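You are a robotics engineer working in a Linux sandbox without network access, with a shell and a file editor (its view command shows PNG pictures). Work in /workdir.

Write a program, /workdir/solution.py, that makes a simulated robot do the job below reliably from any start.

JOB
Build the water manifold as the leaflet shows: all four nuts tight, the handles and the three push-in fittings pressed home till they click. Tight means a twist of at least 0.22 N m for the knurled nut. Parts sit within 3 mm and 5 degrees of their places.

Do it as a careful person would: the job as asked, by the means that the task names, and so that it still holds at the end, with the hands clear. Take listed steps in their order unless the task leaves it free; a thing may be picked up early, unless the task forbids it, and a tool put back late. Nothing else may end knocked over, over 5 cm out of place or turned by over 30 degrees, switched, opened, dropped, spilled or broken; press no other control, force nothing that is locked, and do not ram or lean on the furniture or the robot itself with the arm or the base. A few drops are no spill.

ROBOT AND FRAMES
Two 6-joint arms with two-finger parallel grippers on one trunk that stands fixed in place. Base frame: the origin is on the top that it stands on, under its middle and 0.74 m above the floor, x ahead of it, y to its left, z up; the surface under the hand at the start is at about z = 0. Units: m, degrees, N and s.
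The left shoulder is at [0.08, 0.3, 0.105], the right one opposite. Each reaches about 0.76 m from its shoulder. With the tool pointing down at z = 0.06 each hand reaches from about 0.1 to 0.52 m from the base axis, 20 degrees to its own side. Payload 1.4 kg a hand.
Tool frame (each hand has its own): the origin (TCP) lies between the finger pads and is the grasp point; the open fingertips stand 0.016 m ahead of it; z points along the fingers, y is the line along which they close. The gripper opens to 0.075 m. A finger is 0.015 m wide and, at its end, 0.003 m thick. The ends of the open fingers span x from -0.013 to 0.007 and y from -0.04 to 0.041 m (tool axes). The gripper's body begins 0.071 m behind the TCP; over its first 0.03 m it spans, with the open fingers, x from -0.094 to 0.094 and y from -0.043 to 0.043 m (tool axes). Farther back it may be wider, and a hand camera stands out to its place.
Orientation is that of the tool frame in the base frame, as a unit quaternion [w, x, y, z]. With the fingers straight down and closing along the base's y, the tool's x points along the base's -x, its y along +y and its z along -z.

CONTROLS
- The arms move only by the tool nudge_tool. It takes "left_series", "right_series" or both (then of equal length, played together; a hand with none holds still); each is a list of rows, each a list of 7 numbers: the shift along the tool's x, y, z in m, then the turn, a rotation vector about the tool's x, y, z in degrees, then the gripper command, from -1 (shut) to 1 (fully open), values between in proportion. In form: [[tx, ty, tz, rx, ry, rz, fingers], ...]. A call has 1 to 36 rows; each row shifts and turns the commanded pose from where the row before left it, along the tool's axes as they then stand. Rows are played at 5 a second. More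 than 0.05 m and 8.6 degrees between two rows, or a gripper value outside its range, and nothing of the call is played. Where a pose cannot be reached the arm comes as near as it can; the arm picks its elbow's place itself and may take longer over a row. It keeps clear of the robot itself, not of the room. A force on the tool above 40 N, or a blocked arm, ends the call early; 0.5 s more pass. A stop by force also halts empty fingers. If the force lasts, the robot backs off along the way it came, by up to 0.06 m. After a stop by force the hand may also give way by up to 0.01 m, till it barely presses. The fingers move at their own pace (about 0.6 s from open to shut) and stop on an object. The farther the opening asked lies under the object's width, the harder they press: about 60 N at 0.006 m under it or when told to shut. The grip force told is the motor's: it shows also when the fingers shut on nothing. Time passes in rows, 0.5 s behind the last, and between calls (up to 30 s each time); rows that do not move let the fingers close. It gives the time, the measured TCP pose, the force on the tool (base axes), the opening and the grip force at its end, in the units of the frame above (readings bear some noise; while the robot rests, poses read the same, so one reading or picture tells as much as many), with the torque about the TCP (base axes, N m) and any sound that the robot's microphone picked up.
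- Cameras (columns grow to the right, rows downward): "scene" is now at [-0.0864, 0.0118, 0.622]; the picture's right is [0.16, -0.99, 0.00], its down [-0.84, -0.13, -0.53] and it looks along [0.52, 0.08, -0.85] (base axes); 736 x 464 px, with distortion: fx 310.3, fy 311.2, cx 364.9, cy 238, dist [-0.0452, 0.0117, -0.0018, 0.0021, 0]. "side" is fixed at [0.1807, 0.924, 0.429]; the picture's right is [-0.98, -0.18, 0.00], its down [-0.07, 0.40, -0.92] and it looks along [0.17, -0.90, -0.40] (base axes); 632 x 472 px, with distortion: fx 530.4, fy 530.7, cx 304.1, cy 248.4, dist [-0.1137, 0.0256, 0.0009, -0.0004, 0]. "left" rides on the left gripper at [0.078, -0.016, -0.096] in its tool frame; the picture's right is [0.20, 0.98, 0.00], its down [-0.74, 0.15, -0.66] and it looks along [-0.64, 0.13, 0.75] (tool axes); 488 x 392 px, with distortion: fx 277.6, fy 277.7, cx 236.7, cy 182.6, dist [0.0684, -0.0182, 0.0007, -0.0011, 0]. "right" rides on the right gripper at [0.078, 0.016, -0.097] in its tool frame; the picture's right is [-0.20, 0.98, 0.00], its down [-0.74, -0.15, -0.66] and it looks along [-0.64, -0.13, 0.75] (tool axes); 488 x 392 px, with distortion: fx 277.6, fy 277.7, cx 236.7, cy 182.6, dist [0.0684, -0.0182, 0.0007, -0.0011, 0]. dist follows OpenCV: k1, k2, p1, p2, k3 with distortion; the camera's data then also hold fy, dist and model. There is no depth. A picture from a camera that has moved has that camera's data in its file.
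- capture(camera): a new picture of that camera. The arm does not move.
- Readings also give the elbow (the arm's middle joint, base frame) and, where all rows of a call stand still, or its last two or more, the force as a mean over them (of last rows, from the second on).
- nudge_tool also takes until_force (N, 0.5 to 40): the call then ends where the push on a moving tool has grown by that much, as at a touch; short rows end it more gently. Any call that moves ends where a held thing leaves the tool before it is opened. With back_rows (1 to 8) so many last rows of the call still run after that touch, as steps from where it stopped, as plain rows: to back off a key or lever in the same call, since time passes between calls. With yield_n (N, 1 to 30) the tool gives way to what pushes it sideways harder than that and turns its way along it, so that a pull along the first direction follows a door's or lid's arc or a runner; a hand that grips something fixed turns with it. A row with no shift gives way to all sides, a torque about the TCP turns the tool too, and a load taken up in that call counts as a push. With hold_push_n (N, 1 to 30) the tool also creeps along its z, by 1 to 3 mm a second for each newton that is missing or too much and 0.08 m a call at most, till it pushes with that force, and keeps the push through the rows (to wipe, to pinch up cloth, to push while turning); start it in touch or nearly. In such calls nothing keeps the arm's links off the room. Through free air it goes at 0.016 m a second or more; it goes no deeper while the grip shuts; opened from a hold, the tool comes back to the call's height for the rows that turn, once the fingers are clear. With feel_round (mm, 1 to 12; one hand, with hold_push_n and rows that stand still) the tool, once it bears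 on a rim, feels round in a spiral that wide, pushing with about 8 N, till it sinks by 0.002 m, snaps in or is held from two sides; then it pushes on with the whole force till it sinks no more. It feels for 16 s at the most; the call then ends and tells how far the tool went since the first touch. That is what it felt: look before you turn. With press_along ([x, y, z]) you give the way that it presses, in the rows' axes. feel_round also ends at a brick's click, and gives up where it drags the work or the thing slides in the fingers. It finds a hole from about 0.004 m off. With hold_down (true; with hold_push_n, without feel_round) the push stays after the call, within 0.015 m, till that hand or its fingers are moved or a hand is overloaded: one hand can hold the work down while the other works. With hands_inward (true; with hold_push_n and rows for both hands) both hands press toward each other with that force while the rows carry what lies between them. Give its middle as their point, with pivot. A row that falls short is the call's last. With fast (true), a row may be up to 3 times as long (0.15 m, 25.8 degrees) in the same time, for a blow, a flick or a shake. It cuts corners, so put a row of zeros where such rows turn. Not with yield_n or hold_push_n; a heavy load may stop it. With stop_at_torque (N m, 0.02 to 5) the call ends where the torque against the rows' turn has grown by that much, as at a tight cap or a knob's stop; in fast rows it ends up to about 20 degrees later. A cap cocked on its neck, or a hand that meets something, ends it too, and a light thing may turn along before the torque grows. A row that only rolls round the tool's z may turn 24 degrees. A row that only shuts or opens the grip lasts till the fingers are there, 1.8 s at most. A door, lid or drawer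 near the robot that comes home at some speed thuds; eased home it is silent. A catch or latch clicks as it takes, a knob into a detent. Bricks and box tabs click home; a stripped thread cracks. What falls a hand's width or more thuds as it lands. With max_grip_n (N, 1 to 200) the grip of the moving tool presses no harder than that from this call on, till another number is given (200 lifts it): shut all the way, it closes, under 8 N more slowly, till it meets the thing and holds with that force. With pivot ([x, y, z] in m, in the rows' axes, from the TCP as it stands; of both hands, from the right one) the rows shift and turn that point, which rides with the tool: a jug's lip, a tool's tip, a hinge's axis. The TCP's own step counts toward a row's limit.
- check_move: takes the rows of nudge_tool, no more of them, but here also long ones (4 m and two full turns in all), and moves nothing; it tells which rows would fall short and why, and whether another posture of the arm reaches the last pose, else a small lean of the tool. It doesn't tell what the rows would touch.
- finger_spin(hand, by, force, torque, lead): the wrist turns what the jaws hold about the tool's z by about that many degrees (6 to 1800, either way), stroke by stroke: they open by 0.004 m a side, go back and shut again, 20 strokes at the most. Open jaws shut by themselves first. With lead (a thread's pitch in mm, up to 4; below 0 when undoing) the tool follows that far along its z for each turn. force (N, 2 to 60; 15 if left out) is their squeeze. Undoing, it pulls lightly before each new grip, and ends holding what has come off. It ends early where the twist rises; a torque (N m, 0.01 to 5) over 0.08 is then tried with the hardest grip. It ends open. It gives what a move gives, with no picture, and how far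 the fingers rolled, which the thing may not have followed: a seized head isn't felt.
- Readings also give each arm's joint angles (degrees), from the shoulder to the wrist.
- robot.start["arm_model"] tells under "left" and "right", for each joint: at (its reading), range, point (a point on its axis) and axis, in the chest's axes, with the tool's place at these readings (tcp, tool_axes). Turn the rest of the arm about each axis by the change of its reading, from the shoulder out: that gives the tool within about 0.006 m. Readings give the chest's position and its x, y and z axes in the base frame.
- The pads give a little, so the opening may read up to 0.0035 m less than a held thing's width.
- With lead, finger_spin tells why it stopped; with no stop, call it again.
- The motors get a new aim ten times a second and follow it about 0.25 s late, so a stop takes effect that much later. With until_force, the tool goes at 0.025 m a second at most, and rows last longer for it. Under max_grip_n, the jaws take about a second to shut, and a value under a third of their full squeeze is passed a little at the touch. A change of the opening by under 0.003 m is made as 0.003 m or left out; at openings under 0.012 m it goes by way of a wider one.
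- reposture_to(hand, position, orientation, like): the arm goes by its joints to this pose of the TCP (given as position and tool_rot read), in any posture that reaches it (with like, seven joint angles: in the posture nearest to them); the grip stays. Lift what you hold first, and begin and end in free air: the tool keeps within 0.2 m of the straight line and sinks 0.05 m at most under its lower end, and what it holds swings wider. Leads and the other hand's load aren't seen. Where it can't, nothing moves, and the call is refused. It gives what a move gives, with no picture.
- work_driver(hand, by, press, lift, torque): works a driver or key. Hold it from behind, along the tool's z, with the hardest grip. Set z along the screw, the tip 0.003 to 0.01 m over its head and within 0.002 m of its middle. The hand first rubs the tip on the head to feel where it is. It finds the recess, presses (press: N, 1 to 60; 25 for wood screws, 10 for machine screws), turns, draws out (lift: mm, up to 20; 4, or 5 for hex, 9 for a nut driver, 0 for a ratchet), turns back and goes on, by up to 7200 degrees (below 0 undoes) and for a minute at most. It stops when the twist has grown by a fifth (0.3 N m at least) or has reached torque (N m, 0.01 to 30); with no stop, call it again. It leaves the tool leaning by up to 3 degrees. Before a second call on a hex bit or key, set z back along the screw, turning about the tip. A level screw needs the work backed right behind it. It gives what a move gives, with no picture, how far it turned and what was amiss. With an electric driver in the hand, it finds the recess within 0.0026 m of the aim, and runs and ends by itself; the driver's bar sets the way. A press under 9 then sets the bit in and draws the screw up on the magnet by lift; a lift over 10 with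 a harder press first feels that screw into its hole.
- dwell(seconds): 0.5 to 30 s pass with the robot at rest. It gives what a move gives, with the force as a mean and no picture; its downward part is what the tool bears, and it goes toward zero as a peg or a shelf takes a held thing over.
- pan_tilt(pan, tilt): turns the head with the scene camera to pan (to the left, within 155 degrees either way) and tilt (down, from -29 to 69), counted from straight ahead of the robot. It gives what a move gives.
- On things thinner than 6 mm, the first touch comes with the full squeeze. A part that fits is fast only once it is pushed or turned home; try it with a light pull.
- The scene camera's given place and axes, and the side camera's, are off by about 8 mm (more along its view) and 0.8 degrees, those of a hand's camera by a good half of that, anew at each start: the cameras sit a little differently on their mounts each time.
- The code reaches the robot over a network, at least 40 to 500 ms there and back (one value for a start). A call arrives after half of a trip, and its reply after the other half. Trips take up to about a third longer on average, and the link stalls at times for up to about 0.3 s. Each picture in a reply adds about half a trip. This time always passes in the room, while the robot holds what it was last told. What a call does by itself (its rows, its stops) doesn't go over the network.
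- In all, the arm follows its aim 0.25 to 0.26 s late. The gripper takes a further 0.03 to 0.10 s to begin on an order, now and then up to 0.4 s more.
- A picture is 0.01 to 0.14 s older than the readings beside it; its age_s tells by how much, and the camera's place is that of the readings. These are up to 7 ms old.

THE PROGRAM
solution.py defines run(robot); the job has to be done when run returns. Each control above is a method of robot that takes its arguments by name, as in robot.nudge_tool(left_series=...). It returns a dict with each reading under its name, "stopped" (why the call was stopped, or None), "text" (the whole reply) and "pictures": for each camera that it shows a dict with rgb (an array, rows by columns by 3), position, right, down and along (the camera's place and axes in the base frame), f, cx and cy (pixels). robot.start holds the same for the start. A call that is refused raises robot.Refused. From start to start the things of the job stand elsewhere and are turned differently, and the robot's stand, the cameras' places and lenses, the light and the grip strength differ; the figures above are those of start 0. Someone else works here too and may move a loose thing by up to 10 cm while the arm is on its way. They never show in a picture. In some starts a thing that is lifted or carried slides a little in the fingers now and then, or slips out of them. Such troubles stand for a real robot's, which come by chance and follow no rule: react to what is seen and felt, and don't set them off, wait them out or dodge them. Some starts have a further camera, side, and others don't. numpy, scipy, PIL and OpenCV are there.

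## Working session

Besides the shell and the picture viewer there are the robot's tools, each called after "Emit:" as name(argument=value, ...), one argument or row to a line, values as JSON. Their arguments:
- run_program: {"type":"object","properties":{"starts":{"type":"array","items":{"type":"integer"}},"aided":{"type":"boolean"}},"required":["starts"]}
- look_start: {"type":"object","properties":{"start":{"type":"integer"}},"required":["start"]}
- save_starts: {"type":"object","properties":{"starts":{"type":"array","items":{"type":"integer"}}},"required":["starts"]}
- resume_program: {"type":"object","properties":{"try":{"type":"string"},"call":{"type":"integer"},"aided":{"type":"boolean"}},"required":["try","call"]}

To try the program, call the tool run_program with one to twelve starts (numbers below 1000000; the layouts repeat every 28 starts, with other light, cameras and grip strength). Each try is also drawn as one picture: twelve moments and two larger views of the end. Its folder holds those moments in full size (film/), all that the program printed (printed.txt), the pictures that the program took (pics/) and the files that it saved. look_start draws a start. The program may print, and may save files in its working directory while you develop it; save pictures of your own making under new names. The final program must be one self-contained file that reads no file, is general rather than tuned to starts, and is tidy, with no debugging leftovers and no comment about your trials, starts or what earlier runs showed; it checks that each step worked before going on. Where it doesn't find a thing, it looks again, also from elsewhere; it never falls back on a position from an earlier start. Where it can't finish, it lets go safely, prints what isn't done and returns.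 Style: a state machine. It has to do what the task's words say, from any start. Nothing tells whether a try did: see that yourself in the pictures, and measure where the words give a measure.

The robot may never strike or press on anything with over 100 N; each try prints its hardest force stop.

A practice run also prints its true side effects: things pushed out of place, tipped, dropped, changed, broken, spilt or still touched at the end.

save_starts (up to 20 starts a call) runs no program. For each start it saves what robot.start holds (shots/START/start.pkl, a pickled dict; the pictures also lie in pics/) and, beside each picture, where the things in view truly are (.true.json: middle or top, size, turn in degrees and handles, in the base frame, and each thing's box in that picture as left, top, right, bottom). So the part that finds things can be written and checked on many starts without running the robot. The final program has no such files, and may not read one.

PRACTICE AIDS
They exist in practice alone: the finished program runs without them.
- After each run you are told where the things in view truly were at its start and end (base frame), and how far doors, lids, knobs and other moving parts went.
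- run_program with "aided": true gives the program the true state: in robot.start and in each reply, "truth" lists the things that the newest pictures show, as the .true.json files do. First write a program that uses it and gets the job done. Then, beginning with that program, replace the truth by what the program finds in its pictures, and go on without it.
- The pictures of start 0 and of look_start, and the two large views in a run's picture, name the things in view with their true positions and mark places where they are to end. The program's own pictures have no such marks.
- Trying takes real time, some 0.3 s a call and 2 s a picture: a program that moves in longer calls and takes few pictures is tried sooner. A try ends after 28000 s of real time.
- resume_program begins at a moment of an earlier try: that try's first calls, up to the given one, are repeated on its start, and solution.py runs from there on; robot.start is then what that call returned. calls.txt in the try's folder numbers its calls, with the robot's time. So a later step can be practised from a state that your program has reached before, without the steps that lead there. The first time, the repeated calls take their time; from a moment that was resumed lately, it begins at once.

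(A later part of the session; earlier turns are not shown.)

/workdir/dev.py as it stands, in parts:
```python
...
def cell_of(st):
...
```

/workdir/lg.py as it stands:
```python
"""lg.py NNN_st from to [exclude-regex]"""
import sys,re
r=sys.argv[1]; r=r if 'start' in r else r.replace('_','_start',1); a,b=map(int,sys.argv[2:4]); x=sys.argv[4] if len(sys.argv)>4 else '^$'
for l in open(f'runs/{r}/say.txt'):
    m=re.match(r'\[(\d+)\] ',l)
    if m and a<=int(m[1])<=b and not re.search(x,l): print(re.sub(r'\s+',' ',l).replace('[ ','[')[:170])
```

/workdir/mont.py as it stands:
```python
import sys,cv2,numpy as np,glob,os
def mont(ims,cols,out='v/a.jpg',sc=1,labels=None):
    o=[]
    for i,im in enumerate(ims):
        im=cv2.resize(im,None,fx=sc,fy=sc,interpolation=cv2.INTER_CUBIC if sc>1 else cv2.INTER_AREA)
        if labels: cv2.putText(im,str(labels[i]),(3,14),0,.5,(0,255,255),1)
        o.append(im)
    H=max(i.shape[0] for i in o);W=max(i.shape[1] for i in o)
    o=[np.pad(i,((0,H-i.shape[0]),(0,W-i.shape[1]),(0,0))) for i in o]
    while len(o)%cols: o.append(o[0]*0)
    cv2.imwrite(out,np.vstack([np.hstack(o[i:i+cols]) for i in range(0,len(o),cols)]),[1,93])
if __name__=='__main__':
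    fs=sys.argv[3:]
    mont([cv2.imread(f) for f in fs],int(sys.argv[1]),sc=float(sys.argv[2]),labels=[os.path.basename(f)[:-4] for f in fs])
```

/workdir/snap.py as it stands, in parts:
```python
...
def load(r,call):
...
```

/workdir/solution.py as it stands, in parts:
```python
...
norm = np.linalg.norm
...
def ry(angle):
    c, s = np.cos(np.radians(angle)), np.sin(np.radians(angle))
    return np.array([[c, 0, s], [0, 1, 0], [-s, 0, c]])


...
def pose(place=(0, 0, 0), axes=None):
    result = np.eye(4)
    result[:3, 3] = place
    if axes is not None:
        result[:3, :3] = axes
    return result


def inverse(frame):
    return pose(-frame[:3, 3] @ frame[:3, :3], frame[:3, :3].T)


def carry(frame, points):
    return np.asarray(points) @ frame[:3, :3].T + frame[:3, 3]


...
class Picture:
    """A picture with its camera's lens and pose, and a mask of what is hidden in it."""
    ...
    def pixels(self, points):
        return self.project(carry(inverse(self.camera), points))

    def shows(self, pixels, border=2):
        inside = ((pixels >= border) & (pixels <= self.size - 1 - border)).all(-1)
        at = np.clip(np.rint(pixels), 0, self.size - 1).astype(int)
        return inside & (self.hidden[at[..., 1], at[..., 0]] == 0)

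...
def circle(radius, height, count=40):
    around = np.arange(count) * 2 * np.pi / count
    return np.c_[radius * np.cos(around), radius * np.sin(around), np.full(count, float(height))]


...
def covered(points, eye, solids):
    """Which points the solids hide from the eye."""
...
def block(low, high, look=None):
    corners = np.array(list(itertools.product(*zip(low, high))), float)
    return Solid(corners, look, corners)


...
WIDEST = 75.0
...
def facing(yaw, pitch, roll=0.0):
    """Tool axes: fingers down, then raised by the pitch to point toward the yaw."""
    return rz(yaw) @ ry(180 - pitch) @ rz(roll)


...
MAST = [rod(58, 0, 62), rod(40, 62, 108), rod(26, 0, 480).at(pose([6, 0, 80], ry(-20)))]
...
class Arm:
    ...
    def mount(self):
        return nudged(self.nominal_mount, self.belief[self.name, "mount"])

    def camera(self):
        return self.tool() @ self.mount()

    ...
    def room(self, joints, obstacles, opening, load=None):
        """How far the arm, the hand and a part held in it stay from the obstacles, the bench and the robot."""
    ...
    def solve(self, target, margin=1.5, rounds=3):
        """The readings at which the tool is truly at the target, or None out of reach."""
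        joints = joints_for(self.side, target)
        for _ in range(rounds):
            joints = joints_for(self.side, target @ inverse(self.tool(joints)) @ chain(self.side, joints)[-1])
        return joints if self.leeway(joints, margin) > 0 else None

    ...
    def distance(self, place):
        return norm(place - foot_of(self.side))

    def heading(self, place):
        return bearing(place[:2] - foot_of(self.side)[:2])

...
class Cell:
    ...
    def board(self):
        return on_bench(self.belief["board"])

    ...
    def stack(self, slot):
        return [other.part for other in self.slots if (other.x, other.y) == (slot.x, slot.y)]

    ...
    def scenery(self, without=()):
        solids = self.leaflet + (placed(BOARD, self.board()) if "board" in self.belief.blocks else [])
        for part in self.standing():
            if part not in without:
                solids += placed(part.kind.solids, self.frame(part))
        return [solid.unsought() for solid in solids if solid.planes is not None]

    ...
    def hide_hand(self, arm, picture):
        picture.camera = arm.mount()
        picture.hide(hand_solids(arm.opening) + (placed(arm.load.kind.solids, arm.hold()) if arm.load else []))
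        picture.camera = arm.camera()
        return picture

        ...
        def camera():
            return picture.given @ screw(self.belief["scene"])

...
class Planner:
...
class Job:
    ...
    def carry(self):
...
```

```bash
cd /workdir && cat src/30_find.py; cat src/75_plan.py | sed -n 1,207p
```

```text
# ---------------------------------------------------------------------------- finding things

UNSEEN = {"light": 0.8, "wood": 0.6}


class Overview:
    """A picture laid flat on level planes, over a grid of places on the bench."""

    def __init__(self, picture, low, high, cell):
        self.picture, self.cell = picture, cell
        self.grid = np.stack(np.meshgrid(*(np.arange(a, b, cell) for a, b in zip(low, high)), indexing="ij"), -1)
        way = picture.camera[:2, 3] - self.grid
        self.toward_eye = way / (norm(way, axis=-1, keepdims=True) + 1)
        self.layers = {}
        self.scores = []  #D

    def layer(self, look, height, forward=0.0):
        if (height, forward) not in self.layers:
            points = np.dstack([self.grid + forward * self.toward_eye, np.full(self.grid.shape[:2], height)])
            pixels = self.picture.pixels(points)
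            self.layers[height, forward] = self.picture.colours(pixels), pixels
        colours, pixels = self.layers[height, forward]
        return np.where(self.picture.shows(pixels), likeness(look, colours), UNSEEN.get(look, 0.25)).astype(np.float32)

    def moved(self, layer, offset):
        matrix = np.array([[1, 0, -offset[1] / self.cell], [0, 1, -offset[0] / self.cell]])
        return cv2.warpAffine(layer, matrix, layer.shape[::-1])

    def around(self, look, height, radius):
        """The likeness at eight points round each place, in rising order."""
        layer = self.layer(look, height)
        return np.sort([self.moved(layer, point) for point in circle(radius, 0, 8)], 0)

    def cue(self, where, look, height, radius):
        if where == "wall":
            return cv2.GaussianBlur(self.layer(look, height, radius), (0, 0), 0.25 * radius / self.cell)
        if where == "hole":
            middle = cv2.GaussianBlur(self.layer(look, height), (0, 0), 2.0 / self.cell)
            return ramp(self.around(look, height, radius)[:3].mean(0) - middle, 0.01, 0.09)
        return self.around(look, height, radius)[:6].mean(0)

    def peaks(self, score, least, apart, most):
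        score, found = score.copy(), []
        while len(found) < most and score.max() > least:
            place = self.grid[np.unravel_index(score.argmax(), score.shape)]
            found.append((place, float(score.max())))
            score[norm(self.grid - place, axis=-1) < apart] = 0
        return found

    def guesses(self, marks, headings, most):
        """The likeliest x, y and heading of a thing whose marks (look, x, y, z) show their looks."""
        layers = {(look, z): cv2.GaussianBlur(self.layer(look, z), (0, 0), 1.2) for look, _, _, z in marks}
        scores = np.array([sum(self.moved(layers[look, z], rz(heading) @ [x, y, 0]) for look, x, y, z in marks)
                           for heading in headings])
        for place, _ in self.peaks(scores.max(0), 0, 30, most):
            row, column = np.rint((place - self.grid[0, 0]) / self.cell).astype(int)
            yield np.r_[place, headings[scores[:, row, column].argmax()]]

    def in_the_open(self, place, level, kind, scenery):
        """Whether a part could be at the place, and be seen there."""
        foot, top = np.array([[[*place, level + 12]], [[*place, level + kind.rest + kind.height + 25]]])
        has_room = gaps(foot, scenery)[0] > min(kind.radius / 2, 10)
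        return has_room and not covered(top, self.picture.camera[:3, 3], scenery)[0]

    def find(self, kind, scenery, most):
        """The places of at most so many parts of a kind. What is found is hidden in the picture."""
        cues = [self.cue(where, look, kind.rest + z, radius) for where, look, z, radius in kind.cues]
        score = np.maximum(np.prod(cues, 0), 0) ** (1 / len(cues))
        score *= ramp(self.around("wood", kind.rest + 5, kind.radius + 16)[4:].mean(0), 0.1, 0.7)
        view, rated = inverse(self.picture.camera), []

        def rate(place, strength):
            frame = pose([*place, kind.rest])
            fit = fit_outline(self.picture, kind.solids, lambda v: view @ shifted(frame, [*v, 0]),
                              np.eye(2) * 3.0 ** 2, spacing=1.5)
            merit = fit.merit(kind.mark) * ramp(fit.outline.visible, 0.1, 0.4)
            return np.sqrt(strength) * merit, place + fit.values, strength

        for place, strength in self.peaks(score, 0.28, 12, 60):
            if len(rated) < most + 10 and self.in_the_open(place, 0, kind, scenery):
                rated.append(rate(place, strength))
        found, least = [], 0.45 if kind.mark < 0 else 0.57
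        for _, place, strength in sorted(rated, key=lambda one: -one[0]):
            if len(found) < most and rate(place, strength)[0] > least:
                self.scores.append((kind.name, rate(place, strength)[0], place))  #D
                found.append(place)
                self.picture.hide(placed(kind.solids, pose([*place, kind.rest])), 1)
        return found

    def find_stray(self, kind, scenery):
        """The pose of a part that stands or lies on the bench or on the board's deck, or None."""
        view, rated = inverse(self.picture.camera), []
        _, look, height, _ = kind.cues[0]
        looks = [look] + ["not dark"] * (look == "grey")
        attitudes = [(0, 0)] + [(heading, kind.lean) for heading in range(0, 360, 12) if kind.lean]

        def rate(guess):
            spread = [6, 6, 1.5, 9, 3] if guess[4] > 45 else [6, 6, 0.5, 0.1, 0.1]
            fit = fit_outline(self.picture, kind.solids, lambda v: view @ tumbled(guess + v), np.diag(spread) ** 2,
                              reach=10 if guess[4] > 45 else 25, spacing=2)
            return fit.share * ramp(fit.outline.visible, 0.25, 0.5) * (1 - guess[4] / 1200), guess + fit.values

        for level in (0, DECK):
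            layers = [self.layer(one, level + min(kind.radius, kind.height)) for one in looks]
            score = cv2.GaussianBlur(np.prod(layers, 0), (0, 0), 6 / self.cell)
            places = [place for place, _ in self.peaks(score, 0.4, 16, 60)
                      if self.in_the_open(place, level, kind, scenery)
                      and (not level or gaps(np.array([[*place, level - 5]]), scenery)[0] < 0)]
            for place, (heading, tilt) in itertools.product(places[:8], attitudes):
                axes = rz(heading) @ ry(tilt)
                start = kind.resting(np.r_[place - height * axes[:2, 2], level], axes)
                rated.append(rate(np.r_[start[:3, 3], heading, tilt]))
        rated += [rate(values) for _, values in sorted(rated, key=lambda one: -one[0])[:6]]
        share, values = max(rated, key=lambda one: one[0], default=(0, None))
        say('  stray', kind.name, len(rated), share, values)  #D
        return tumbled(values) if share > (0.47 if kind is CARTRIDGE else 0.62) else None


def tumbled(values):
    """A pose from x, y, z, and the heading and the tilt of its z axis."""
    return pose(values[:3], rz(values[3]) @ ry(values[4]))


def on_bench(values):
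    return pose([values[0], values[1], 0], rz(values[2]))


def locate(picture, solids, guesses, least):
    """The x, y and heading near one of the guesses at which the solids' outline fits best, or None."""
    view, best = inverse(picture.camera), None
    for guess in guesses:
        fit = fit_outline(picture, solids, lambda v: view @ shifted(on_bench(guess + v[:3]), UP * v[3]),
                          np.diag([10, 10, 2.5, 8]) ** 2, reach=9, spacing=2)
        if fit.share > least:
            best, least = guess + fit.values[:3], fit.share
    say('  locate', best, least)  #D
    return best


def find_board(picture):
    marks = [(look, side * ROW, y, PIPE_Z + 4) for side, colour in ((1, "red"), (-1, "blue"))
             for look, ys in ((colour, (-146, -78, 78, 146)), ("brass", (-112, -40, 0, 40, 112))) for y in ys]
    view = Overview(picture, (-100, -600), (800, 600), 5.0)
    return locate(picture, BOARD, view.guesses(marks, range(-180, 180, 3), 3), 0.4)


def find_leaflet(picture, board):
    half, slope = LEAFLET_WIDTH / 2, np.tan(np.radians(LEAFLET_LEAN))
    marks = []
    for look, inward in (("grey", 9), ("wood", -9)):
        marks += [(look, inward, y, 0) for y in np.linspace(20 - half, half - 20, 14)]
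        marks += [(look, z * slope, end * (half - inward), z) for end in (-1, 1) for z in (15, 35, 55, 75)]
    middle = carry(on_bench(board), [250, 0, 0])[:2]
    guesses = Overview(picture, middle - 260, middle + 260, 4.0).guesses(marks, board[2] + np.arange(-16, 17, 2), 40)
    guesses = [guess for guess in guesses if 130 < (inverse(on_bench(board)) @ on_bench(guess))[0, 3] < 340]
    rough = locate(picture, LEAFLET, guesses[:12], 0.3)
    if rough is None:
        return None
    return locate(picture, LEAFLET, [rough + rz(rough[2])[:, 1] * way for way in range(-240, 241, 15)], 0.65)


# ---------------------------------------------------------------------------- planning

@dataclass
class Errand:
    """Which arm takes which part to a slot, or to a stopover from where it can get there."""
    cost: float = np.inf
    arm: Arm = None
    pitch: float = None
    part: Part = None
    slot: Slot = None
    stopover: np.ndarray = None
    grip: Kind = None           # the part's kind, with the width and band by which it is taken

    def __post_init__(self):
        self.grip = self.grip or self.part and self.part.kind


class Planner:
    PITCHES = (10, 15, 20, 25, 30)
    STEEP_PITCHES = (35, 40, 43, 46, 48, 50)
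    RIGHTING_PITCHES = (56, -44, 50, 62, -39, -50)      # holds of a fallen part with which it can be stood up,
    CROSSWISE_PITCHES = (85, 73, 97, -62, -75, -88, -100)   # and those with which it can only be laid elsewhere
    DETOUR_COST = 14.0
    MARGINS = np.array([3, 3, 6, 2, 3, 3])      # kept from the joints' limits

    def __init__(self, cell):
        self.cell = cell
        self.tried = []         # how and where fallen parts have been reached for

    @staticmethod
    def swivels(arm, place):
        """The headings that a hand can take at a place, each with its cost."""
        return [(1.5 * abs(swivel / 90) ** 1.5, arm.heading(place) + swivel)
                for swivel in sorted(range(-108, 109, 12), key=abs)]

    def stance(self, arm, yaws, poses_for, opening, obstacles, least=2):
        """What it costs at best to take the tool through the poses for one of the yaws, and that yaw."""
        best = (np.inf, None)
        for cost, yaw in yaws:
            if cost >= best[0]:
                break
            room, leeway = np.inf, 3.0
            for tool in poses_for(yaw):
                joints = arm.solve(tool, self.MARGINS, 1)
                room = 0 if joints is None else min(room, arm.room(joints, obstacles, opening))
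                if room <= least:
                    break
                leeway = min(leeway, arm.leeway(joints, self.MARGINS))
            else:
                best = min(best, (cost + 60 / room ** 1.5 + (3 - leeway) / 2, yaw), key=lambda one: one[0])
        return best

    def on_bench(self, arm, part, hold, frame, width=None):
        """The stance for a part at this pose; the yaw is about its own axis.
        Round one that lies, the fingers may brush what it has rolled against."""
        if frame[2, 2] > 0.75:
            yaws, opening = self.swivels(arm, frame[:3, 3]), part.kind.width + 16
        else:
            yaws, opening = [(abs(roll) / 10, 180 * (hold[0, 2] > 0) + roll) for roll in (0, 9, -9, 18, -18)], width
        return self.stance(arm, yaws, lambda yaw: part.kind.way_in(frame @ pose(axes=rz(yaw)), hold),
                           opening, self.cell.obstacles([part]))

    def on_board(self, arm, slot, hold):
        cell, kind = self.cell, slot.kind
        places = [cell.above(slot, height) for height in (kind.entry + 14, kind.home + 3, kind.home + 14)]
        return self.stance(arm, self.swivels(arm, places[0]),
                           lambda yaw: [pose(place, rz(yaw)) @ inverse(hold) for place in places],
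                           kind.width + 10, cell.obstacles(cell.stack(slot)))

    def free_places(self, part):
        """Places near the board where the head saw bare bench and nothing stands now."""
        cell = self.cell
        bare = cv2.blur(cell.bench.layer("wood", 0), (int(80 / cell.bench.cell),) * 2)[::12, ::12] > 0.85
        places = np.c_[cell.bench.grid[::12, ::12][bare], np.zeros(bare.sum())]
        places = places[(norm(places - cell.board()[:3, 3], axis=1) < 330) & (places[:, 0] > 60)]
        solids = cell.obstacles([part]) + cell.arms[0].base + cell.arms[0].neighbours
        return places[gaps(places + 10 * UP, solids) > 50]

    def errand(self, slots):
        """The next errand for open slots of one kind: the cheapest of the best pairing of parts and slots."""
        cell, kind = self.cell, slots[0].kind
        parts = cell.loose(kind)
        for part in parts:
            if part.fallen:
                return self.righting(part, slots[0])
        grips = [(arm, pitch) for arm in cell.arms for pitch in self.PITCHES + self.STEEP_PITCHES * bool(kind.rest)]
        putting = np.array([[self.on_board(arm, slot, kind.hold(pitch))[0] + ((pitch - 10) / 10) ** 2
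                             for slot in slots] for arm, pitch in grips])

        def costs_from(part, place):
            taking = [self.on_bench(arm, part, kind.hold(pitch), pose(place))[0] if np.isfinite(costs).any() else np.inf
                      for (arm, pitch), costs in zip(grips, putting)]
            return putting + np.array(taking)[:, None]

        costs = np.array([costs_from(part, cell.place(part)) for part in parts])
        table = np.minimum(costs.min(1), self.DETOUR_COST)
        say('  table', table.tolist() and table)  #D
        row, column = min(zip(*linear_sum_assignment(table)), key=lambda pair: table[pair])
        grip = costs[row, :, column].argmin()
        errands = [Errand(costs[row, grip, column], *grips[grip], parts[row], slots[column])]
        if errands[0].cost >= self.DETOUR_COST and not kind.rest:
            errands += [self.ferry(parts[row], slots[column], lambda place: costs_from(parts[row], place)[:, column])]
        best = min(errands, key=lambda errand: errand.cost)
        if not np.isfinite(best.cost):
            raise Trouble("no arm can bring a %s to its place" % kind.name)
        return best

    def ferry(self, part, slot, costs_from):
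        """The errand that sets a part down where it is better to take from."""
        cell, start = self.cell, self.cell.place(part)
        pitches = (-30, -20, -10, 0, 5) + self.PITCHES + self.STEEP_PITCHES
        grips, ways = [grip for grip in part.kind.grips() if grip.band[0] > 0], []
        for arm, pitch, grip in itertools.product(cell.arms, pitches, grips):
            cost, _ = self.on_bench(arm, part, grip.hold(pitch), pose(start))
            ways.append((cost + abs(pitch) / 4 + 4 * (grip is not part.kind), arm, pitch, grip))
        nearest = min(cell.arms, key=lambda arm: arm.distance(cell.above(slot, 0)))
        places = sorted(self.free_places(part),
                        key=lambda place: abs(nearest.distance(place) - 350) + 0.25 * norm(place - start))
        for cost, arm, pitch, grip in sorted(ways, key=lambda way: way[0])[:4]:
            for place in places if np.isfinite(cost) else ():
                if self.resting_pose(arm, part, grip.hold(pitch), place) is not None and costs_from(place).min() < 5:
                    return Errand(cost + 3, arm, pitch, part, slot, place, grip)
        return Errand()

    def righting(self, part, slot):
        """The errand that picks up a fallen part. One that cannot stand on its own goes straight to its slot."""
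        kind, frame, errands = part.kind, self.cell.frame(part), []
        pitches = self.RIGHTING_PITCHES + self.CROSSWISE_PITCHES
        tried = [way for way, place in self.tried if norm(place - frame[:3, 3]) < 8]
        for arm, grip, pitch in itertools.product(self.cell.arms, kind.grips(), pitches):
            cost = 2 * self.on_bench(arm, part, grip.hold(pitch), frame, grip.width)[0]
            if np.isfinite(cost) and kind.rest:
                cost += min(self.on_board(arm, slot, grip.hold(pitch))[0], self.DETOUR_COST)
            cost += (min(pitches.index(pitch) / 4, 1.5) + 4.5 * (pitch in self.CROSSWISE_PITCHES) if grip is kind
                     else 8 + abs(abs(pitch) - 85) / 10)
            cost += 10 * tried.count((pitch, grip.width))
            errands.append(Errand(cost, arm, pitch, part, slot, None if kind.rest else frame[:3, 3], grip))
        best = min(errands, key=lambda errand: errand.cost)
        if not np.isfinite(best.cost):
            raise Trouble("no hand can get at the fallen %s" % kind.name)
        self.tried.append(((best.pitch, best.grip.width), frame[:3, 3]))
        return best

    def resting_pose(self, arm, part, hold, place, upright=True):
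        """A pose in which the arm can leave a part at the place, or None. Upright, it may tilt so little that
        it falls on its foot; otherwise it lies so that it can be stood up next."""
        kind, obstacles, way = part.kind, self.cell.obstacles([part]), -np.sign(hold[0, 2])
        holds = [hold] + [kind.hold(self.RIGHTING_PITCHES[int(way < 0)])] * (not upright)
        for tilt in bearing([kind.height / 2, kind.radius]) * np.array([0, 0.2, 0.4]) if upright else [kind.lean]:
            def frame(yaw):
                return kind.resting(place, rz(yaw) @ ry(way * tilt))

            def poses_for(yaw):
                return [tool for one in holds for tool in kind.way_in(frame(yaw), one)]

            _, yaw = self.stance(arm, self.swivels(arm, place), poses_for, kind.width + 16, obstacles, 13)
            if yaw is not None:
                return frame(yaw)
        return None

    def leaving_pose(self, arm, near):
        """The nearest resting pose for the arm's load; failing that, any pose in which it touches the bench."""
        places = sorted(self.free_places(arm.load), key=lambda place: norm(place - near))
        for upright, place in itertools.product([True] * (not arm.load.kind.rest) + [False], places[:6] + places[6::5]):
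            frame = self.resting_pose(arm, arm.load, arm.hold(), place, upright)
            if frame is not None:
                return frame
        for place in places:
            frame = arm.load.kind.resting(place, facing(arm.heading(place), 10) @ arm.hold()[:3, :3])
            way = arm.load.kind.way_in(frame, arm.hold())
            if self.stance(arm, [(0, 0)], lambda _: way, arm.opening + 16, self.cell.obstacles())[1] is not None:
                return frame
        raise Trouble("there is no free place in reach")

    def round_nut(self, arm, slot, pitch, swivel, rise=0.0):
        place = self.cell.above(slot, NUT_TIGHT_Z + 2 + rise)
        return pose(place, rz(arm.heading(place) + swivel)) @ inverse(NUT.hold(pitch))

    def strokes(self, slot):
        """The arm and the pitch that give the longest strokes on a nut, and the swivels where these begin and end."""
        options = []
        for arm, pitch in itertools.product(self.cell.arms, range(0, 25, 4)):
            obstacles = self.cell.obstacles(self.cell.stack(slot))

            def free(swivel):
                joints = arm.solve(self.round_nut(arm, slot, pitch, swivel), self.MARGINS, 1)
                return joints is not None and arm.room(joints, obstacles, NUT.width + 18) > 4

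            begin, end = (list(itertools.takewhile(free, range(0, way * 111, way * 10))) for way in (1, -1))
            if len(begin) + len(end) > 7:
                options.append((arm, pitch, begin[-1], end[-1]))
        if not options:
            raise Trouble("no arm has room to turn the nut")
        return max(options, key=lambda option: option[2] - option[3] - 3 * option[1])

    def viewpoint(self, arm, point, distance, swivel=0.0, roll=0.0):
        """A free pose from which the hand's camera has the point in clear view, or None."""
        obstacles = self.cell.obstacles() + [block([-900, -900, 0], [900, 900, 60])]
        for pitch in range(10, 46, 5):
            axes = facing(arm.heading(point) + swivel, pitch, roll)
            tool = pose(point - axes @ (np.array([78, 0, -96]) + distance * ry(-28)[:, 2]), axes)
            joints = arm.solve(tool, 3.0, 1)
            if joints is not None and arm.room(joints, obstacles, WIDEST) > 28:
                return tool
        return None
```

```bash
cd /workdir && python3 lg.py 018_1007 605 720 'board|travel' | cut -c1-170 | head -30; grep -n "PARKED" src/*.py; sed -n 1,127p src/40_kinematics.py
```

```text
[605] see blue handle ok 0.95 n66 vis0.43 m1 [-0.1 0.3 -0.4 -0.7 0.5 0.6] 
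[605] found blue handle [143.8 455.7 0. 0. 0. ] 
[694] see nut ok 0.83 n78 vis0.44 m1 [3.3 -1.4 -2.4 -0.2 -0.2 -0.2] 
[694] found nut [136.4 -425.4 0. 0. 0. ] 
[694] STATE choose right nut (cold pipe, right) t 2318.00 
[694] table [[3.]] 
[694] errand 3.01 right 10 [136.4 -425.4 0. ] nut (cold pipe, right) None 
[694] STATE approach right nut (cold pipe, right) t 2318.00 
[697] see nut ok 0.78 n197 vis1.00 m2 [0.9 0.6 -0.8 -0. -0.1 -0.2] 
[697] STATE grasp right nut (cold pipe, right) t 2328.30 
[700] see nut ok 0.75 n210 vis1.00 m1 [0.3 -0.1 -0.2 -0.5 -0.1 -0.2] 
[701] grasp err [0.3 0.3 -0.4 -0.2 0.1 0.1] 
[702] gripped low [136.6 -424.8 0. ] tilt [-0. -0.1] lag [-0. -0. -0.1 0.1 0. -0.1] F [0.3, 0.4, 0.2] T [0.02, 0.0, -0.01] open 38.70 58.00 
[703] STATE carry right nut (cold pipe, right) t 2339.90 
[706] wide 0 0 0.88 [-0. -0. 0.2 0.1 -0.5 -0. ] 
[706] see load ok 0.89 n256 vis1.00 m0 [-0. 0. 0.3 -0.4 0. 0. ] 
[706] carried [0.3 -0.1 -0.2 -0.1 -0.3 0.1] 
[706] STATE align right nut (cold pipe, right) t 2353.40 
[708] wide 0 0 0.84 [0. -0. 0. 0.2 0.1 -0. ] 
[708] see load ok 0.85 n245 vis1.00 m0 [-0.1 -0. -0. 0. -0.1 -0.1] 
[708] align [-0.3 1. ] hold [0.3 -0.1 -0.2 0. -0.3 0.1] 
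[710] wide 0 0 0.83 [0.2 0.1 -0.3 -0.2 -0.4 0. ] 
[710] see load ok 0.83 n240 vis1.00 m0 [0.1 0.1 -0.2 -0.1 0.1 0.1] 
[710] align [-0.9 -0.4] hold [0.3 -0.1 -0.4 -0.1 -0.4 0.1] 
[712] wide 0 0 0.85 [0. -0. 0. 0.2 0.1 -0. ] 
[712] see load ok 0.85 n246 vis1.00 m0 [-0.1 -0. 0. 0. -0.1 -0.1] 
[712] align [1.4 -0.3] hold [0.3 -0.1 -0.3 0. -0.3 0.1] 
[714] wide 0 0 0.85 [0. 0. -0. 0. 0. 0.] 
[714] see load ok 0.85 n247 vis1.00 m0 [0. -0. -0. 0. -0. -0.] 
[714] align [0.6 -0.8] hold [0.4 -0.1 -0.3 0. -0.3 0.1] 
src/40_kinematics.py:124:PARKED = np.array([-90.0, -2, 89, 79, 90, 0])
src/60_arm.py:185:        if self.lag() > 11 + 15 * friction and np.abs(self.joints - PARKED).max() > 15:
src/70_cell.py:321:            if arm is not but and np.abs(arm.joints - PARKED).max() > 3:
src/70_cell.py:322:                self.travel(arm, PARKED)
# ---------------------------------------------------------------------------- the robot's build

SIDES = {"left": -1, "right": 1}
LOW = np.array([-148.0, -88, 22, -88, 2, -118])
HIGH = np.array([173.0, 118, 175, 88, 178, 118])
SHOULDER, UPPER_ARM, FOREARM, FOREARM_BEND, WRIST = 20.0, 264.0, 252.2, 13.76, 74.0
TOOL = np.array([44.0, 0, 166.3])
WIDEST = 75.0


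def foot_of(side):
    return np.array([60.0, -300 * side, 105])


def chain(side, q):
    """The frames at the first five joints, and the tool's."""
    steps = (pose(foot_of(side), rz(side * q[0])), pose([SHOULDER, 0, 0], ry(q[1])), pose(UPPER_ARM * UP, ry(q[2])),
             pose(ry(-FOREARM_BEND) @ UP * FOREARM, ry(q[3])),
             pose(WRIST * UP, rx(side * (q[4] - 90)) @ rz(side * q[5])), pose(TOOL))
    return list(itertools.accumulate(steps, np.matmul))


def joints_for(side, tool):
    """The joint angles that give a pose of the tool; beyond its length the arm comes out straight."""
    wrist = carry(tool, -TOOL) - foot_of(side)
    axes = rz(-bearing(wrist)) @ tool[:3, :3]
    pitch = bearing([axes[2, 2], axes[0, 2]]) % 360
    axes = ry(-pitch) @ axes
    sway = bearing([axes[2, 2], -axes[1, 2]])
    roll = bearing((rx(-sway) @ axes)[:, 0])
    out, _, up = [norm(wrist[:2]) - SHOULDER, 0, wrist[2]] - WRIST * ry(pitch)[:, 2]
    cosine = max(-1, min(1, (out * out + up * up - UPPER_ARM ** 2 - FOREARM ** 2) / (2 * UPPER_ARM * FOREARM)))
    bend = np.arccos(cosine)
    lift = bearing([up, out]) - bearing([UPPER_ARM + FOREARM * cosine, FOREARM * np.sin(bend)])
    elbow = np.degrees(bend) + FOREARM_BEND
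    return np.array([side * bearing(wrist), lift, elbow, pitch - lift - elbow, 90 + side * sway, side * roll])


def levers(side, q):
    """How far the tool goes along x, y and z for a degree of each joint."""
    place = chain(side, q)[-1][:3, 3]
    return np.array([chain(side, q + 0.01 * unit)[-1][:3, 3] - place for unit in np.eye(6)]).T / 0.01


def weight_torques(side, frames):
    """About what the arm's weight asks of each joint, in N m."""
    at = [frame[:3, 3] for frame in frames]
    masses = np.array([1.3, 0.9, 0.45, 0.85])
    middles = np.array([(at[1] + at[2]) / 2, (at[2] + at[3]) / 2, (at[3] + at[4]) / 2, carry(frames[4], [6, 0, 54])])
    axes = [frames[1][:3, 1]] * 3 + [side * frames[3][:3, 0]]
    torques = np.zeros(6)
    for joint, axis in enumerate(axes, 1):
        lever = masses[joint - 1:] @ (middles[joint - 1:] - at[joint])
        torques[joint] = 0.00981 * (lever[0] * axis[1] - lever[1] * axis[0])
    return torques


def facing(yaw, pitch, roll=0.0):
    """Tool axes: fingers down, then raised by the pitch to point toward the yaw."""
    return rz(yaw) @ ry(180 - pitch) @ rz(roll)


FINGER_EDGES = (
    np.array([[4.6, -25.2, -72.2], [5.9, -23.7, -49.3], [6.5, -7.6, -12.7], [7.3, -2.2, 13.0], [5.2, -0.5, 15.0],
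              [-6.2, 0, 13.0], [-49.6, -2.5, -35.1]]),
    np.array([[-49.4, 1.8, -35.3], [-11.4, -0.6, 7.4], [4.4, -0.3, 16.5], [6.2, 2.2, 14.8], [6.1, 7.2, -12.4],
              [8.8, 25.0, -60.4]]))


def finger_edges(side, opening):
    edges = [edge + [0, sign * opening / 2, 0] for edge, sign in zip(FINGER_EDGES, (-1, 1))]
    return [Ridge((edge * [1, side, 1])[::side], "dark") for edge in edges]


def hand_solids(opening):
    """The pieces of the hand that its own camera sees, in the tool's frame."""
    tip = [[7, 0, 15], [-7, 0, 14], [7, 3, 14], [6.5, 8, -13], [6.5, 0, -13], [-31, 0, -13], [-28, 8, -13]]
    root = tip[3:] + [[-72, 0, -60], [-72, 25, -60], [6, 25, -49], [6, 25, -72], [6, 0, -72]]
    pieces = [(np.array(piece) + [0, opening / 2, 0]) * [1, sign, 1] for piece in (tip, root) for sign in (-1, 1)]
    return [Solid(piece, coarse=piece) for piece in pieces] + [block([-94, -62, -100], [0, 62, -66])]


def hand_balls():
    """Balls (x, y, z, radius) that fill the shut right hand, and the way each goes as it opens."""
    balls = []
    for z in (14, 6, -3, -13, -24, -37, -50, -62):
        radius = np.interp(-z, [-14, 13, 50], [2, 4, 12])
        back = np.interp(-z, [-14, 35, 60], [-10, -50, -94])
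        for x in np.linspace(7 - radius, back + radius, int(2 - back // 14)):
            balls += [(x, sign * radius, z, radius, sign) for sign in (-1, 1)]
    balls += [(x, y, -88, 18, 0) for x in (-78, -44, -10) for y in (-28, 0, 28)]
    balls += [(-44, 0, z, 36, 0) for z in (-120, -155, -185)]
    balls += [(87, 19, -109, 17, 0)] + [(x, x / 5, -116, 14, 0) for x in (10, 35, 60)]
    balls = np.array(balls, float)
    return balls[:, :4], np.outer(balls[:, 4], [0, 0.5, 0, 0])


HAND_BALLS, HAND_SPREAD = hand_balls()


def carry_balls(frame, balls):
    return np.c_[carry(frame, balls[:, :3]), balls[:, 3]]


def limb_balls(frames):
    at = [frame[:3, 3] for frame in frames[1:5]]
    middles = np.r_[np.linspace(at[0], at[1], 5)[1:], np.linspace(at[1], at[2], 6)[1:], [at[3]]]
    return np.r_[np.c_[middles, np.full(len(middles), 42)], [[*carry(frames[3], [-45, 0, WRIST]), 40]]]


def ball_gap(balls, solids):
    return float((gaps(balls[:, :3], solids) - balls[:, 3]).min())


def line_gap(balls, start, end):
    way = end - start
    along = np.clip((balls[:, :3] - start) @ way / (way @ way), 0, 1)
    return float((norm(balls[:, :3] - start - np.outer(along, way), axis=1) - balls[:, 3]).min())


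# The robot's fixed parts, with the berth that its controller keeps from them.
BASE = [rod(51, 0, 150), block([-46, -114, 0], [46, 114, 50])]
MAST = [rod(58, 0, 62), rod(40, 62, 108), rod(26, 0, 480).at(pose([6, 0, 80], ry(-20)))]
PARKED = np.array([-90.0, -2, 89, 79, 90, 0])
ZEROED = np.array([0.0, 25, 76, 79, 90, 0])     # in this posture the tool's place reads true
```

```bash
cd /workdir && ls runs/018_start1007 runs/018_start1007/pics | head -30; cat vw.py
```

```text
runs/018_start1007:
calls.txt
film
film.png
log.pkl
pics
printed.txt
say.txt
solution.py

runs/018_start1007/pics:
000_left.json
000_left.png
000_right.json
000_right.png
000_scene.json
000_scene.png
000_side.json
000_side.png
002_scene.json
002_scene.png
010_scene.json
010_scene.png
015_left.json
015_left.png
018_left.json
018_left.png
020_left.json
020_left.png
029_right.json
"""vw.py cols scale RUN call[r]... RUN call...  pictures of runs with the fitted outlines; scale>1 crops round the last fit"""
from dev import *
ims=[]; sc=float(sys.argv[2]); lab=[]
for a in sys.argv[3:]:
    if '_' in a: run='runs/'+a.replace('_','_start') if 'start' not in a else 'runs/'+a; L=runlog(run); continue
    c=int(a.rstrip('rl'))
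    while L['log'][c-1][0]!='capture': c+=1
    p=runpic(run,L,c); im=cv2.resize(np.clip(p.rgb[...,::-1],0,255).astype(np.uint8),None,fx=sc,fy=sc,interpolation=cv2.INTER_CUBIC if sc>1 else cv2.INTER_AREA); mid=p.size/2
    for d in L['dump']:
        if d['call']==c and not (a.endswith('l') and d['name']!='load'):
            if len(d['px']) and (mid==p.size/2).all(): mid=d['px'].mean(0)
            if not a.endswith('r'):
                for q,v in zip(d['px'],d['sup']): cv2.circle(im,tuple(np.rint(((q+.5)*sc-.5)*8).astype(int).tolist()),5,((0,255,0) if d['ok'] else (0,200,255)) if v>.4 else (255,0,255),-1,cv2.LINE_AA,3)
    if sc>1: im=cv2.getRectSubPix(im,(380,380),tuple(map(float,mid*sc)))
    ims.append(im); lab.append(run.split('start')[1]+':%d'%c)
mont(ims,int(sys.argv[1]),labels=lab)
```

```bash
cd /workdir && python3 vw.py 2 1 018_1007 2r 8r 587r 694 && echo ok; cat snap.py
```

```text
ok
"""snap.py NNN_st call...: replays the run's own solution.py and pickles the Job just before these calls.
   from snap import load; job,pic=load('014_15',98)  gives the Job under the present solution.py (+ that call's picture)"""
import os
os.environ['OMP_NUM_THREADS']=os.environ['OPENBLAS_NUM_THREADS']='1'
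import sys,pickle,fake,gc
def rdir(r): return '/workdir/runs/'+(r if 'start' in r else r.replace('_','_start',1))
def load(r,call):
    import solution as S
    rob=fake.Replay(rdir(r)); rob.i=call-1
    class U(pickle.Unpickler):
        def persistent_load(s,i): return rob if i=='robot' else None if i=='none' else {k.name:k for k in S.KINDS}[i]
    j=U(open(f'/workdir/snaps/{r}_{call}.pkl','rb')).load(); new=S.Job(rob)
    for a,b in [(j,new),(j.cell,new.cell),(j.planner,new.planner),*zip(j.cell.arms,new.cell.arms)]:
        for k,v in vars(b).items(): vars(a).setdefault(k,v)
    S.say=lambda *a:print('   ',*[('%.2f'%x if isinstance(x,float) else x) for x in a])
    return j
if __name__=='__main__':
    r=sys.argv[1]; calls=set(map(int,sys.argv[2:])); sys.path.insert(0,rdir(r)); import solution as S
    rob=fake.Replay(rdir(r),max(calls)); os.chdir('/tmp')
    class P(pickle.Pickler):
        def persistent_id(s,o):
            if isinstance(o,(W,fake.Replay)): return 'robot'
            if isinstance(o,S.Kind): return o.name
    class W:
        start,Refused=rob.start,rob.Refused
        def __getattr__(s,n):
            if rob.i+1 in calls: job.cell.belief.trace=None; job.cell.bench.layers={}; P(open(f'/workdir/snaps/{r}_{rob.i+1}.pkl','wb')).dump(job)
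            return getattr(rob,n)
    S.say=S.tru=S.st=S.debug_sight=lambda *a,**k:0; S.print=S.say
    job=S.Job(W())
    try: job.run()
    except fake.Done as e: print(r,e)
```

View /workdir/v/a.jpg

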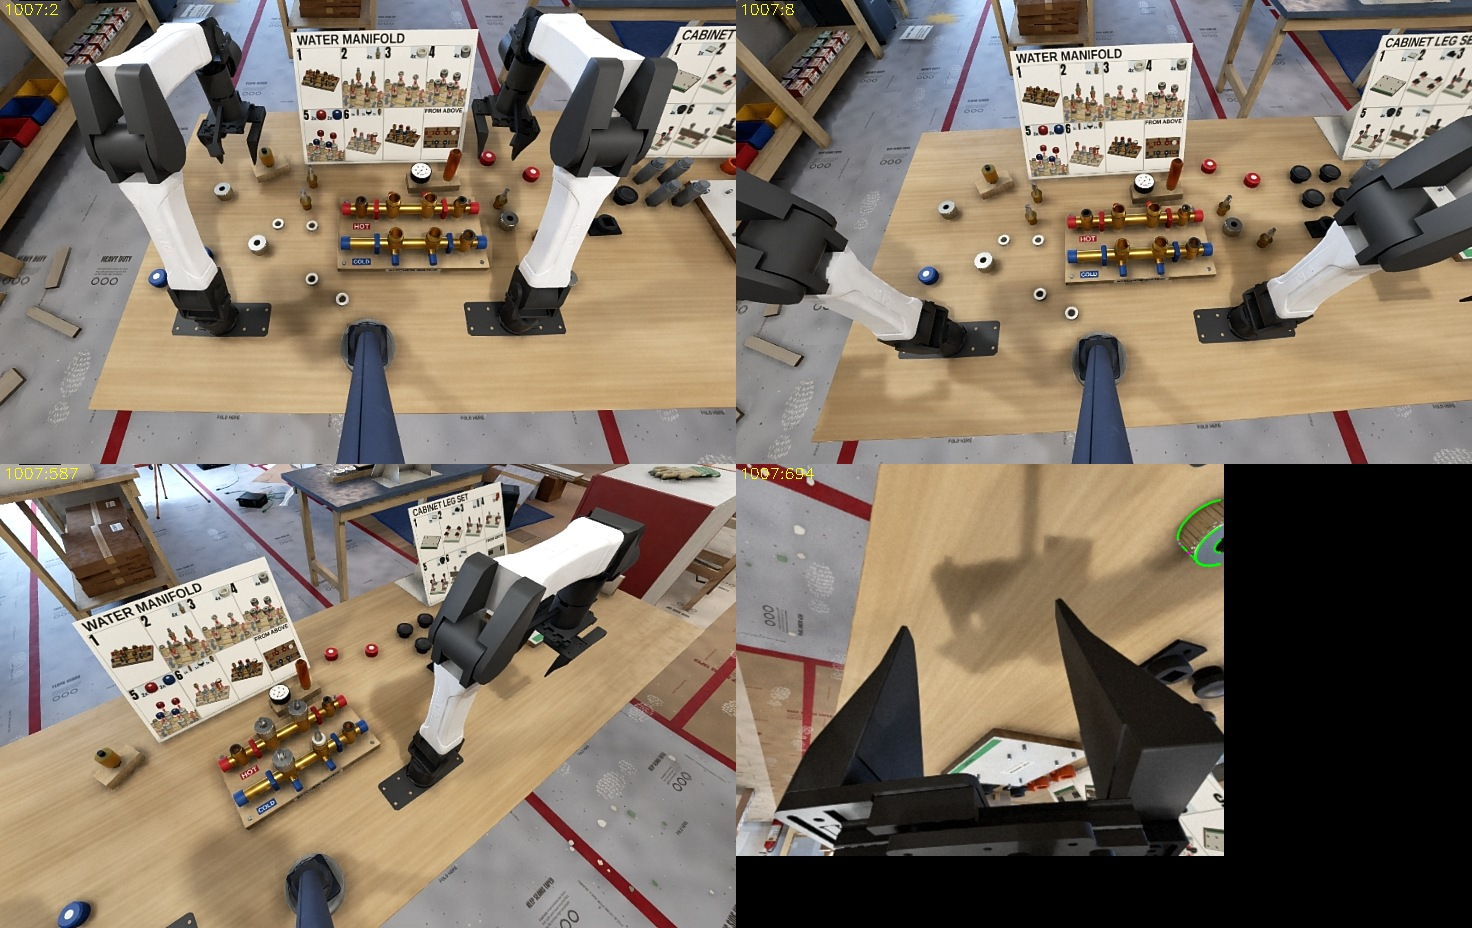

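```bash
cd /workdir && cat dev.py | head -60; cat > cov0.py <<'EOF'
from dev import *
import solution as S, itertools
from solution import *
def cover(cell, planner, hint, pitches):
    G=np.stack(np.meshgrid(np.arange(-100,700,10.),np.arange(-600,600,10.),indexing='ij'),-1)
    P=np.dstack([G,np.full(G.shape[:2],15.)]); cov=np.zeros(G.shape[:2])
    grid = hint + list(itertools.product(range(-560, 561, 140), range(-980, 981, 140), [0]))
    local = carry(inverse(cell.board()), grid)
    grid = grid[(local[:, 0] > -260) & (local[:, 0] < 380) & (np.abs(local[:, 1]) < 580)]
    n=0; miss=[]
    obstacles = cell.obstacles() + [block([-900, -900, 0], [900, 900, 60])]
    def viewpoint(arm, point, distance, swivel):
        for pitch in pitches:
            axes = facing(arm.heading(point) + swivel, pitch, 0)
            tool = pose(point - axes @ (np.array([78, 0, -96]) + distance * ry(-28)[:, 2]), axes)
            joints = arm.solve(tool, 3.0, 1)
            if joints is not None and arm.room(joints, obstacles, WIDEST) > 28:
                return tool
    for point in grid:
        arms = sorted(cell.arms, key=lambda arm: abs(arm.distance(point) - 380))
        for arm, swivel in itertools.product(arms, (0,50,-50)):
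            tool = viewpoint(arm, point, 270, swivel)
            if tool is not None:
                pic=pics[arm.name]; pic.camera=tool@arm.mount()
                px=pic.pixels(P); ok=pic.shows(px)&(px>35).all(-1)&(px<pic.size-35).all(-1)&(norm(P-pic.camera[:3,3],axis=-1)<420)&(np.abs(P-point).max(-1)<160)
                sc=cell.scenery()+MAST+[s for a in cell.arms for s in a.base]
                idx=np.where(ok); ok[idx]=~covered(P[idx]+[0,0,10],pic.camera[:3,3],sc)
                cov+=ok; n+=1; break
        else: miss.append(point)
    return cov,n,miss
if __name__=='__main__':
    st=27; cell=cell_of(st); cell.parts=[]; planner=Planner(cell)
    s=pickle.load(open(f'shots/{st}/start.pkl','rb'))
    pics={}
    for arm in cell.arms:
        p=Picture(s['pictures'][arm.name]); cell.hide_hand(arm,p); pics[arm.name]=p
    ims=[];lab=[]
    for pitches in (range(10,46,5),(*range(10,46,5),*range(5,-41,-5))):
        for hint in ([560,435,0],[300,100,0],[330,-340,0]):
            cov,n,miss=cover(cell,planner,np.array(hint,float),pitches)
            im=cv2.resize((np.clip(cov,0,3)*80).astype(np.uint8)[::-1,::-1],None,fx=4,fy=4,interpolation=cv2.INTER_NEAREST); im=cv2.cvtColor(im,cv2.COLOR_GRAY2BGR)
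            f=lambda p:(int((600-p[1])*.4),int((700-p[0])*.4))
            for m in miss: cv2.circle(im,f(m),3,(0,0,255),-1)
            for y in (300,-300): cv2.circle(im,f((60,y)),20,(255,0,0),1)
            ims.append(im); lab.append('%d views'%n)
    mont(ims,3,labels=lab)
EOF
time python3 cov0.py
```

```text
import os
os.environ['OMP_NUM_THREADS']=os.environ['OPENBLAS_NUM_THREADS']='1'
import glob as _g,pickle,json,os,time,sys
for _f in sorted(_g.glob('/workdir/src/*.py')): exec(compile(open(_f).read(),_f,'exec'))
from mont import mont
from ut import shots
import glob
np.set_printoptions(suppress=True,linewidth=200,precision=3)
def toolT(o,h):
    q=o[h+'_tool_rot']; return pose(1000*np.array(o[h+'_position']),Rotation.from_quat([q[1],q[2],q[3],q[0]]).as_matrix())
def draw(pic,items,sc=2,crop=None):
    im=cv2.resize(np.clip(pic.rgb[...,::-1],0,255).astype(np.uint8),None,fx=sc,fy=sc,interpolation=cv2.INTER_CUBIC)
    for solids,view in items:
        o=Outline(pic,solids,view).search(3); s=o.support()
        for p,v in zip(o.pixels,s): cv2.circle(im,tuple(np.rint(((p+.5)*sc-.5)*8).astype(int).tolist()),8,(0,255,0) if v>.4 else (255,0,255),-1,cv2.LINE_AA,3)
    if crop is not None: im=im[int(crop[1]*sc):int(crop[3]*sc),int(crop[0]*sc):int(crop[2]*sc)]
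    return im
def scene_pic(data):
    pic=Picture(data);b=find_board(pic);B=on_bench(b)
    f=fit_outline(pic,BOARD,lambda v:inverse(pic.camera)@nudged(B,v),np.diag([10,10,10,.5,.5,3])**2,reach=9,spacing=2)
    B=nudged(B,f.values);b=np.array([B[0,3],B[1,3],bearing(B[:3,0])]);pic.camera=on_bench(b)@inverse(B)@pic.camera
    return pic,b,f
def start_of(st): return pickle.load(open(f'shots/{st}/start.pkl','rb'))
STARTS=[s for s in range(28) if s!=22]
import fake
def debug_sight(*a): pass
def say(*a): pass
def runlog(run): return pickle.load(open(run+'/log.pkl','rb'))
def runpic(run,L,call):
    (c,m),=L['log'][call-1][2]['pictures'].items(); p=Picture(fake.load_pic(run,call,c,m)); p.name=c; return p
def cell_of(st):
    import types
    b,l,P=pickle.load(open(f'/workdir/shots/{st}/layout.pkl','rb')); c=Cell(types.SimpleNamespace(start=start_of(st))); K={k.name:k for k in KINDS}
    c.belief.put('board',[1,1,1],b); c.leaflet=placed(LEAFLET,on_bench(l))
    for n,p in P:
        q=Part(K[n]); c.parts.append(q); c.put(q,pose(p),1)
        if q.kind.rest: c.holders[q.kind]=p
    return cTraceback (most recent call last):
  File "/workdir/cov0.py", line 36, in <module>
    p=Picture(s['pictures'][arm.name]); cell.hide_hand(arm,p); pics[arm.name]=p
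                                        ~~~~~~~~~~~~~~^^^^^^^
  File "/workdir/src/70_cell.py", line 173, in hide_hand
    picture.camera = arm.mount()
                     ~~~~~~~~~^^
  File "/workdir/src/60_arm.py", line 64, in mount
    return nudged(self.nominal_mount, self.belief[self.name, "mount"])
  File "/workdir/src/00_head.py", line 76, in nudged
    return pose(frame[:3, 3] + six[:3], turn(six[3:]) @ frame[:3, :3])
                ~~~~~^^^^^^^
TypeError: 'NoneType' object is not subscriptable

real	0m0.486s
user	0m0.437s
sys	0m0.048s
```

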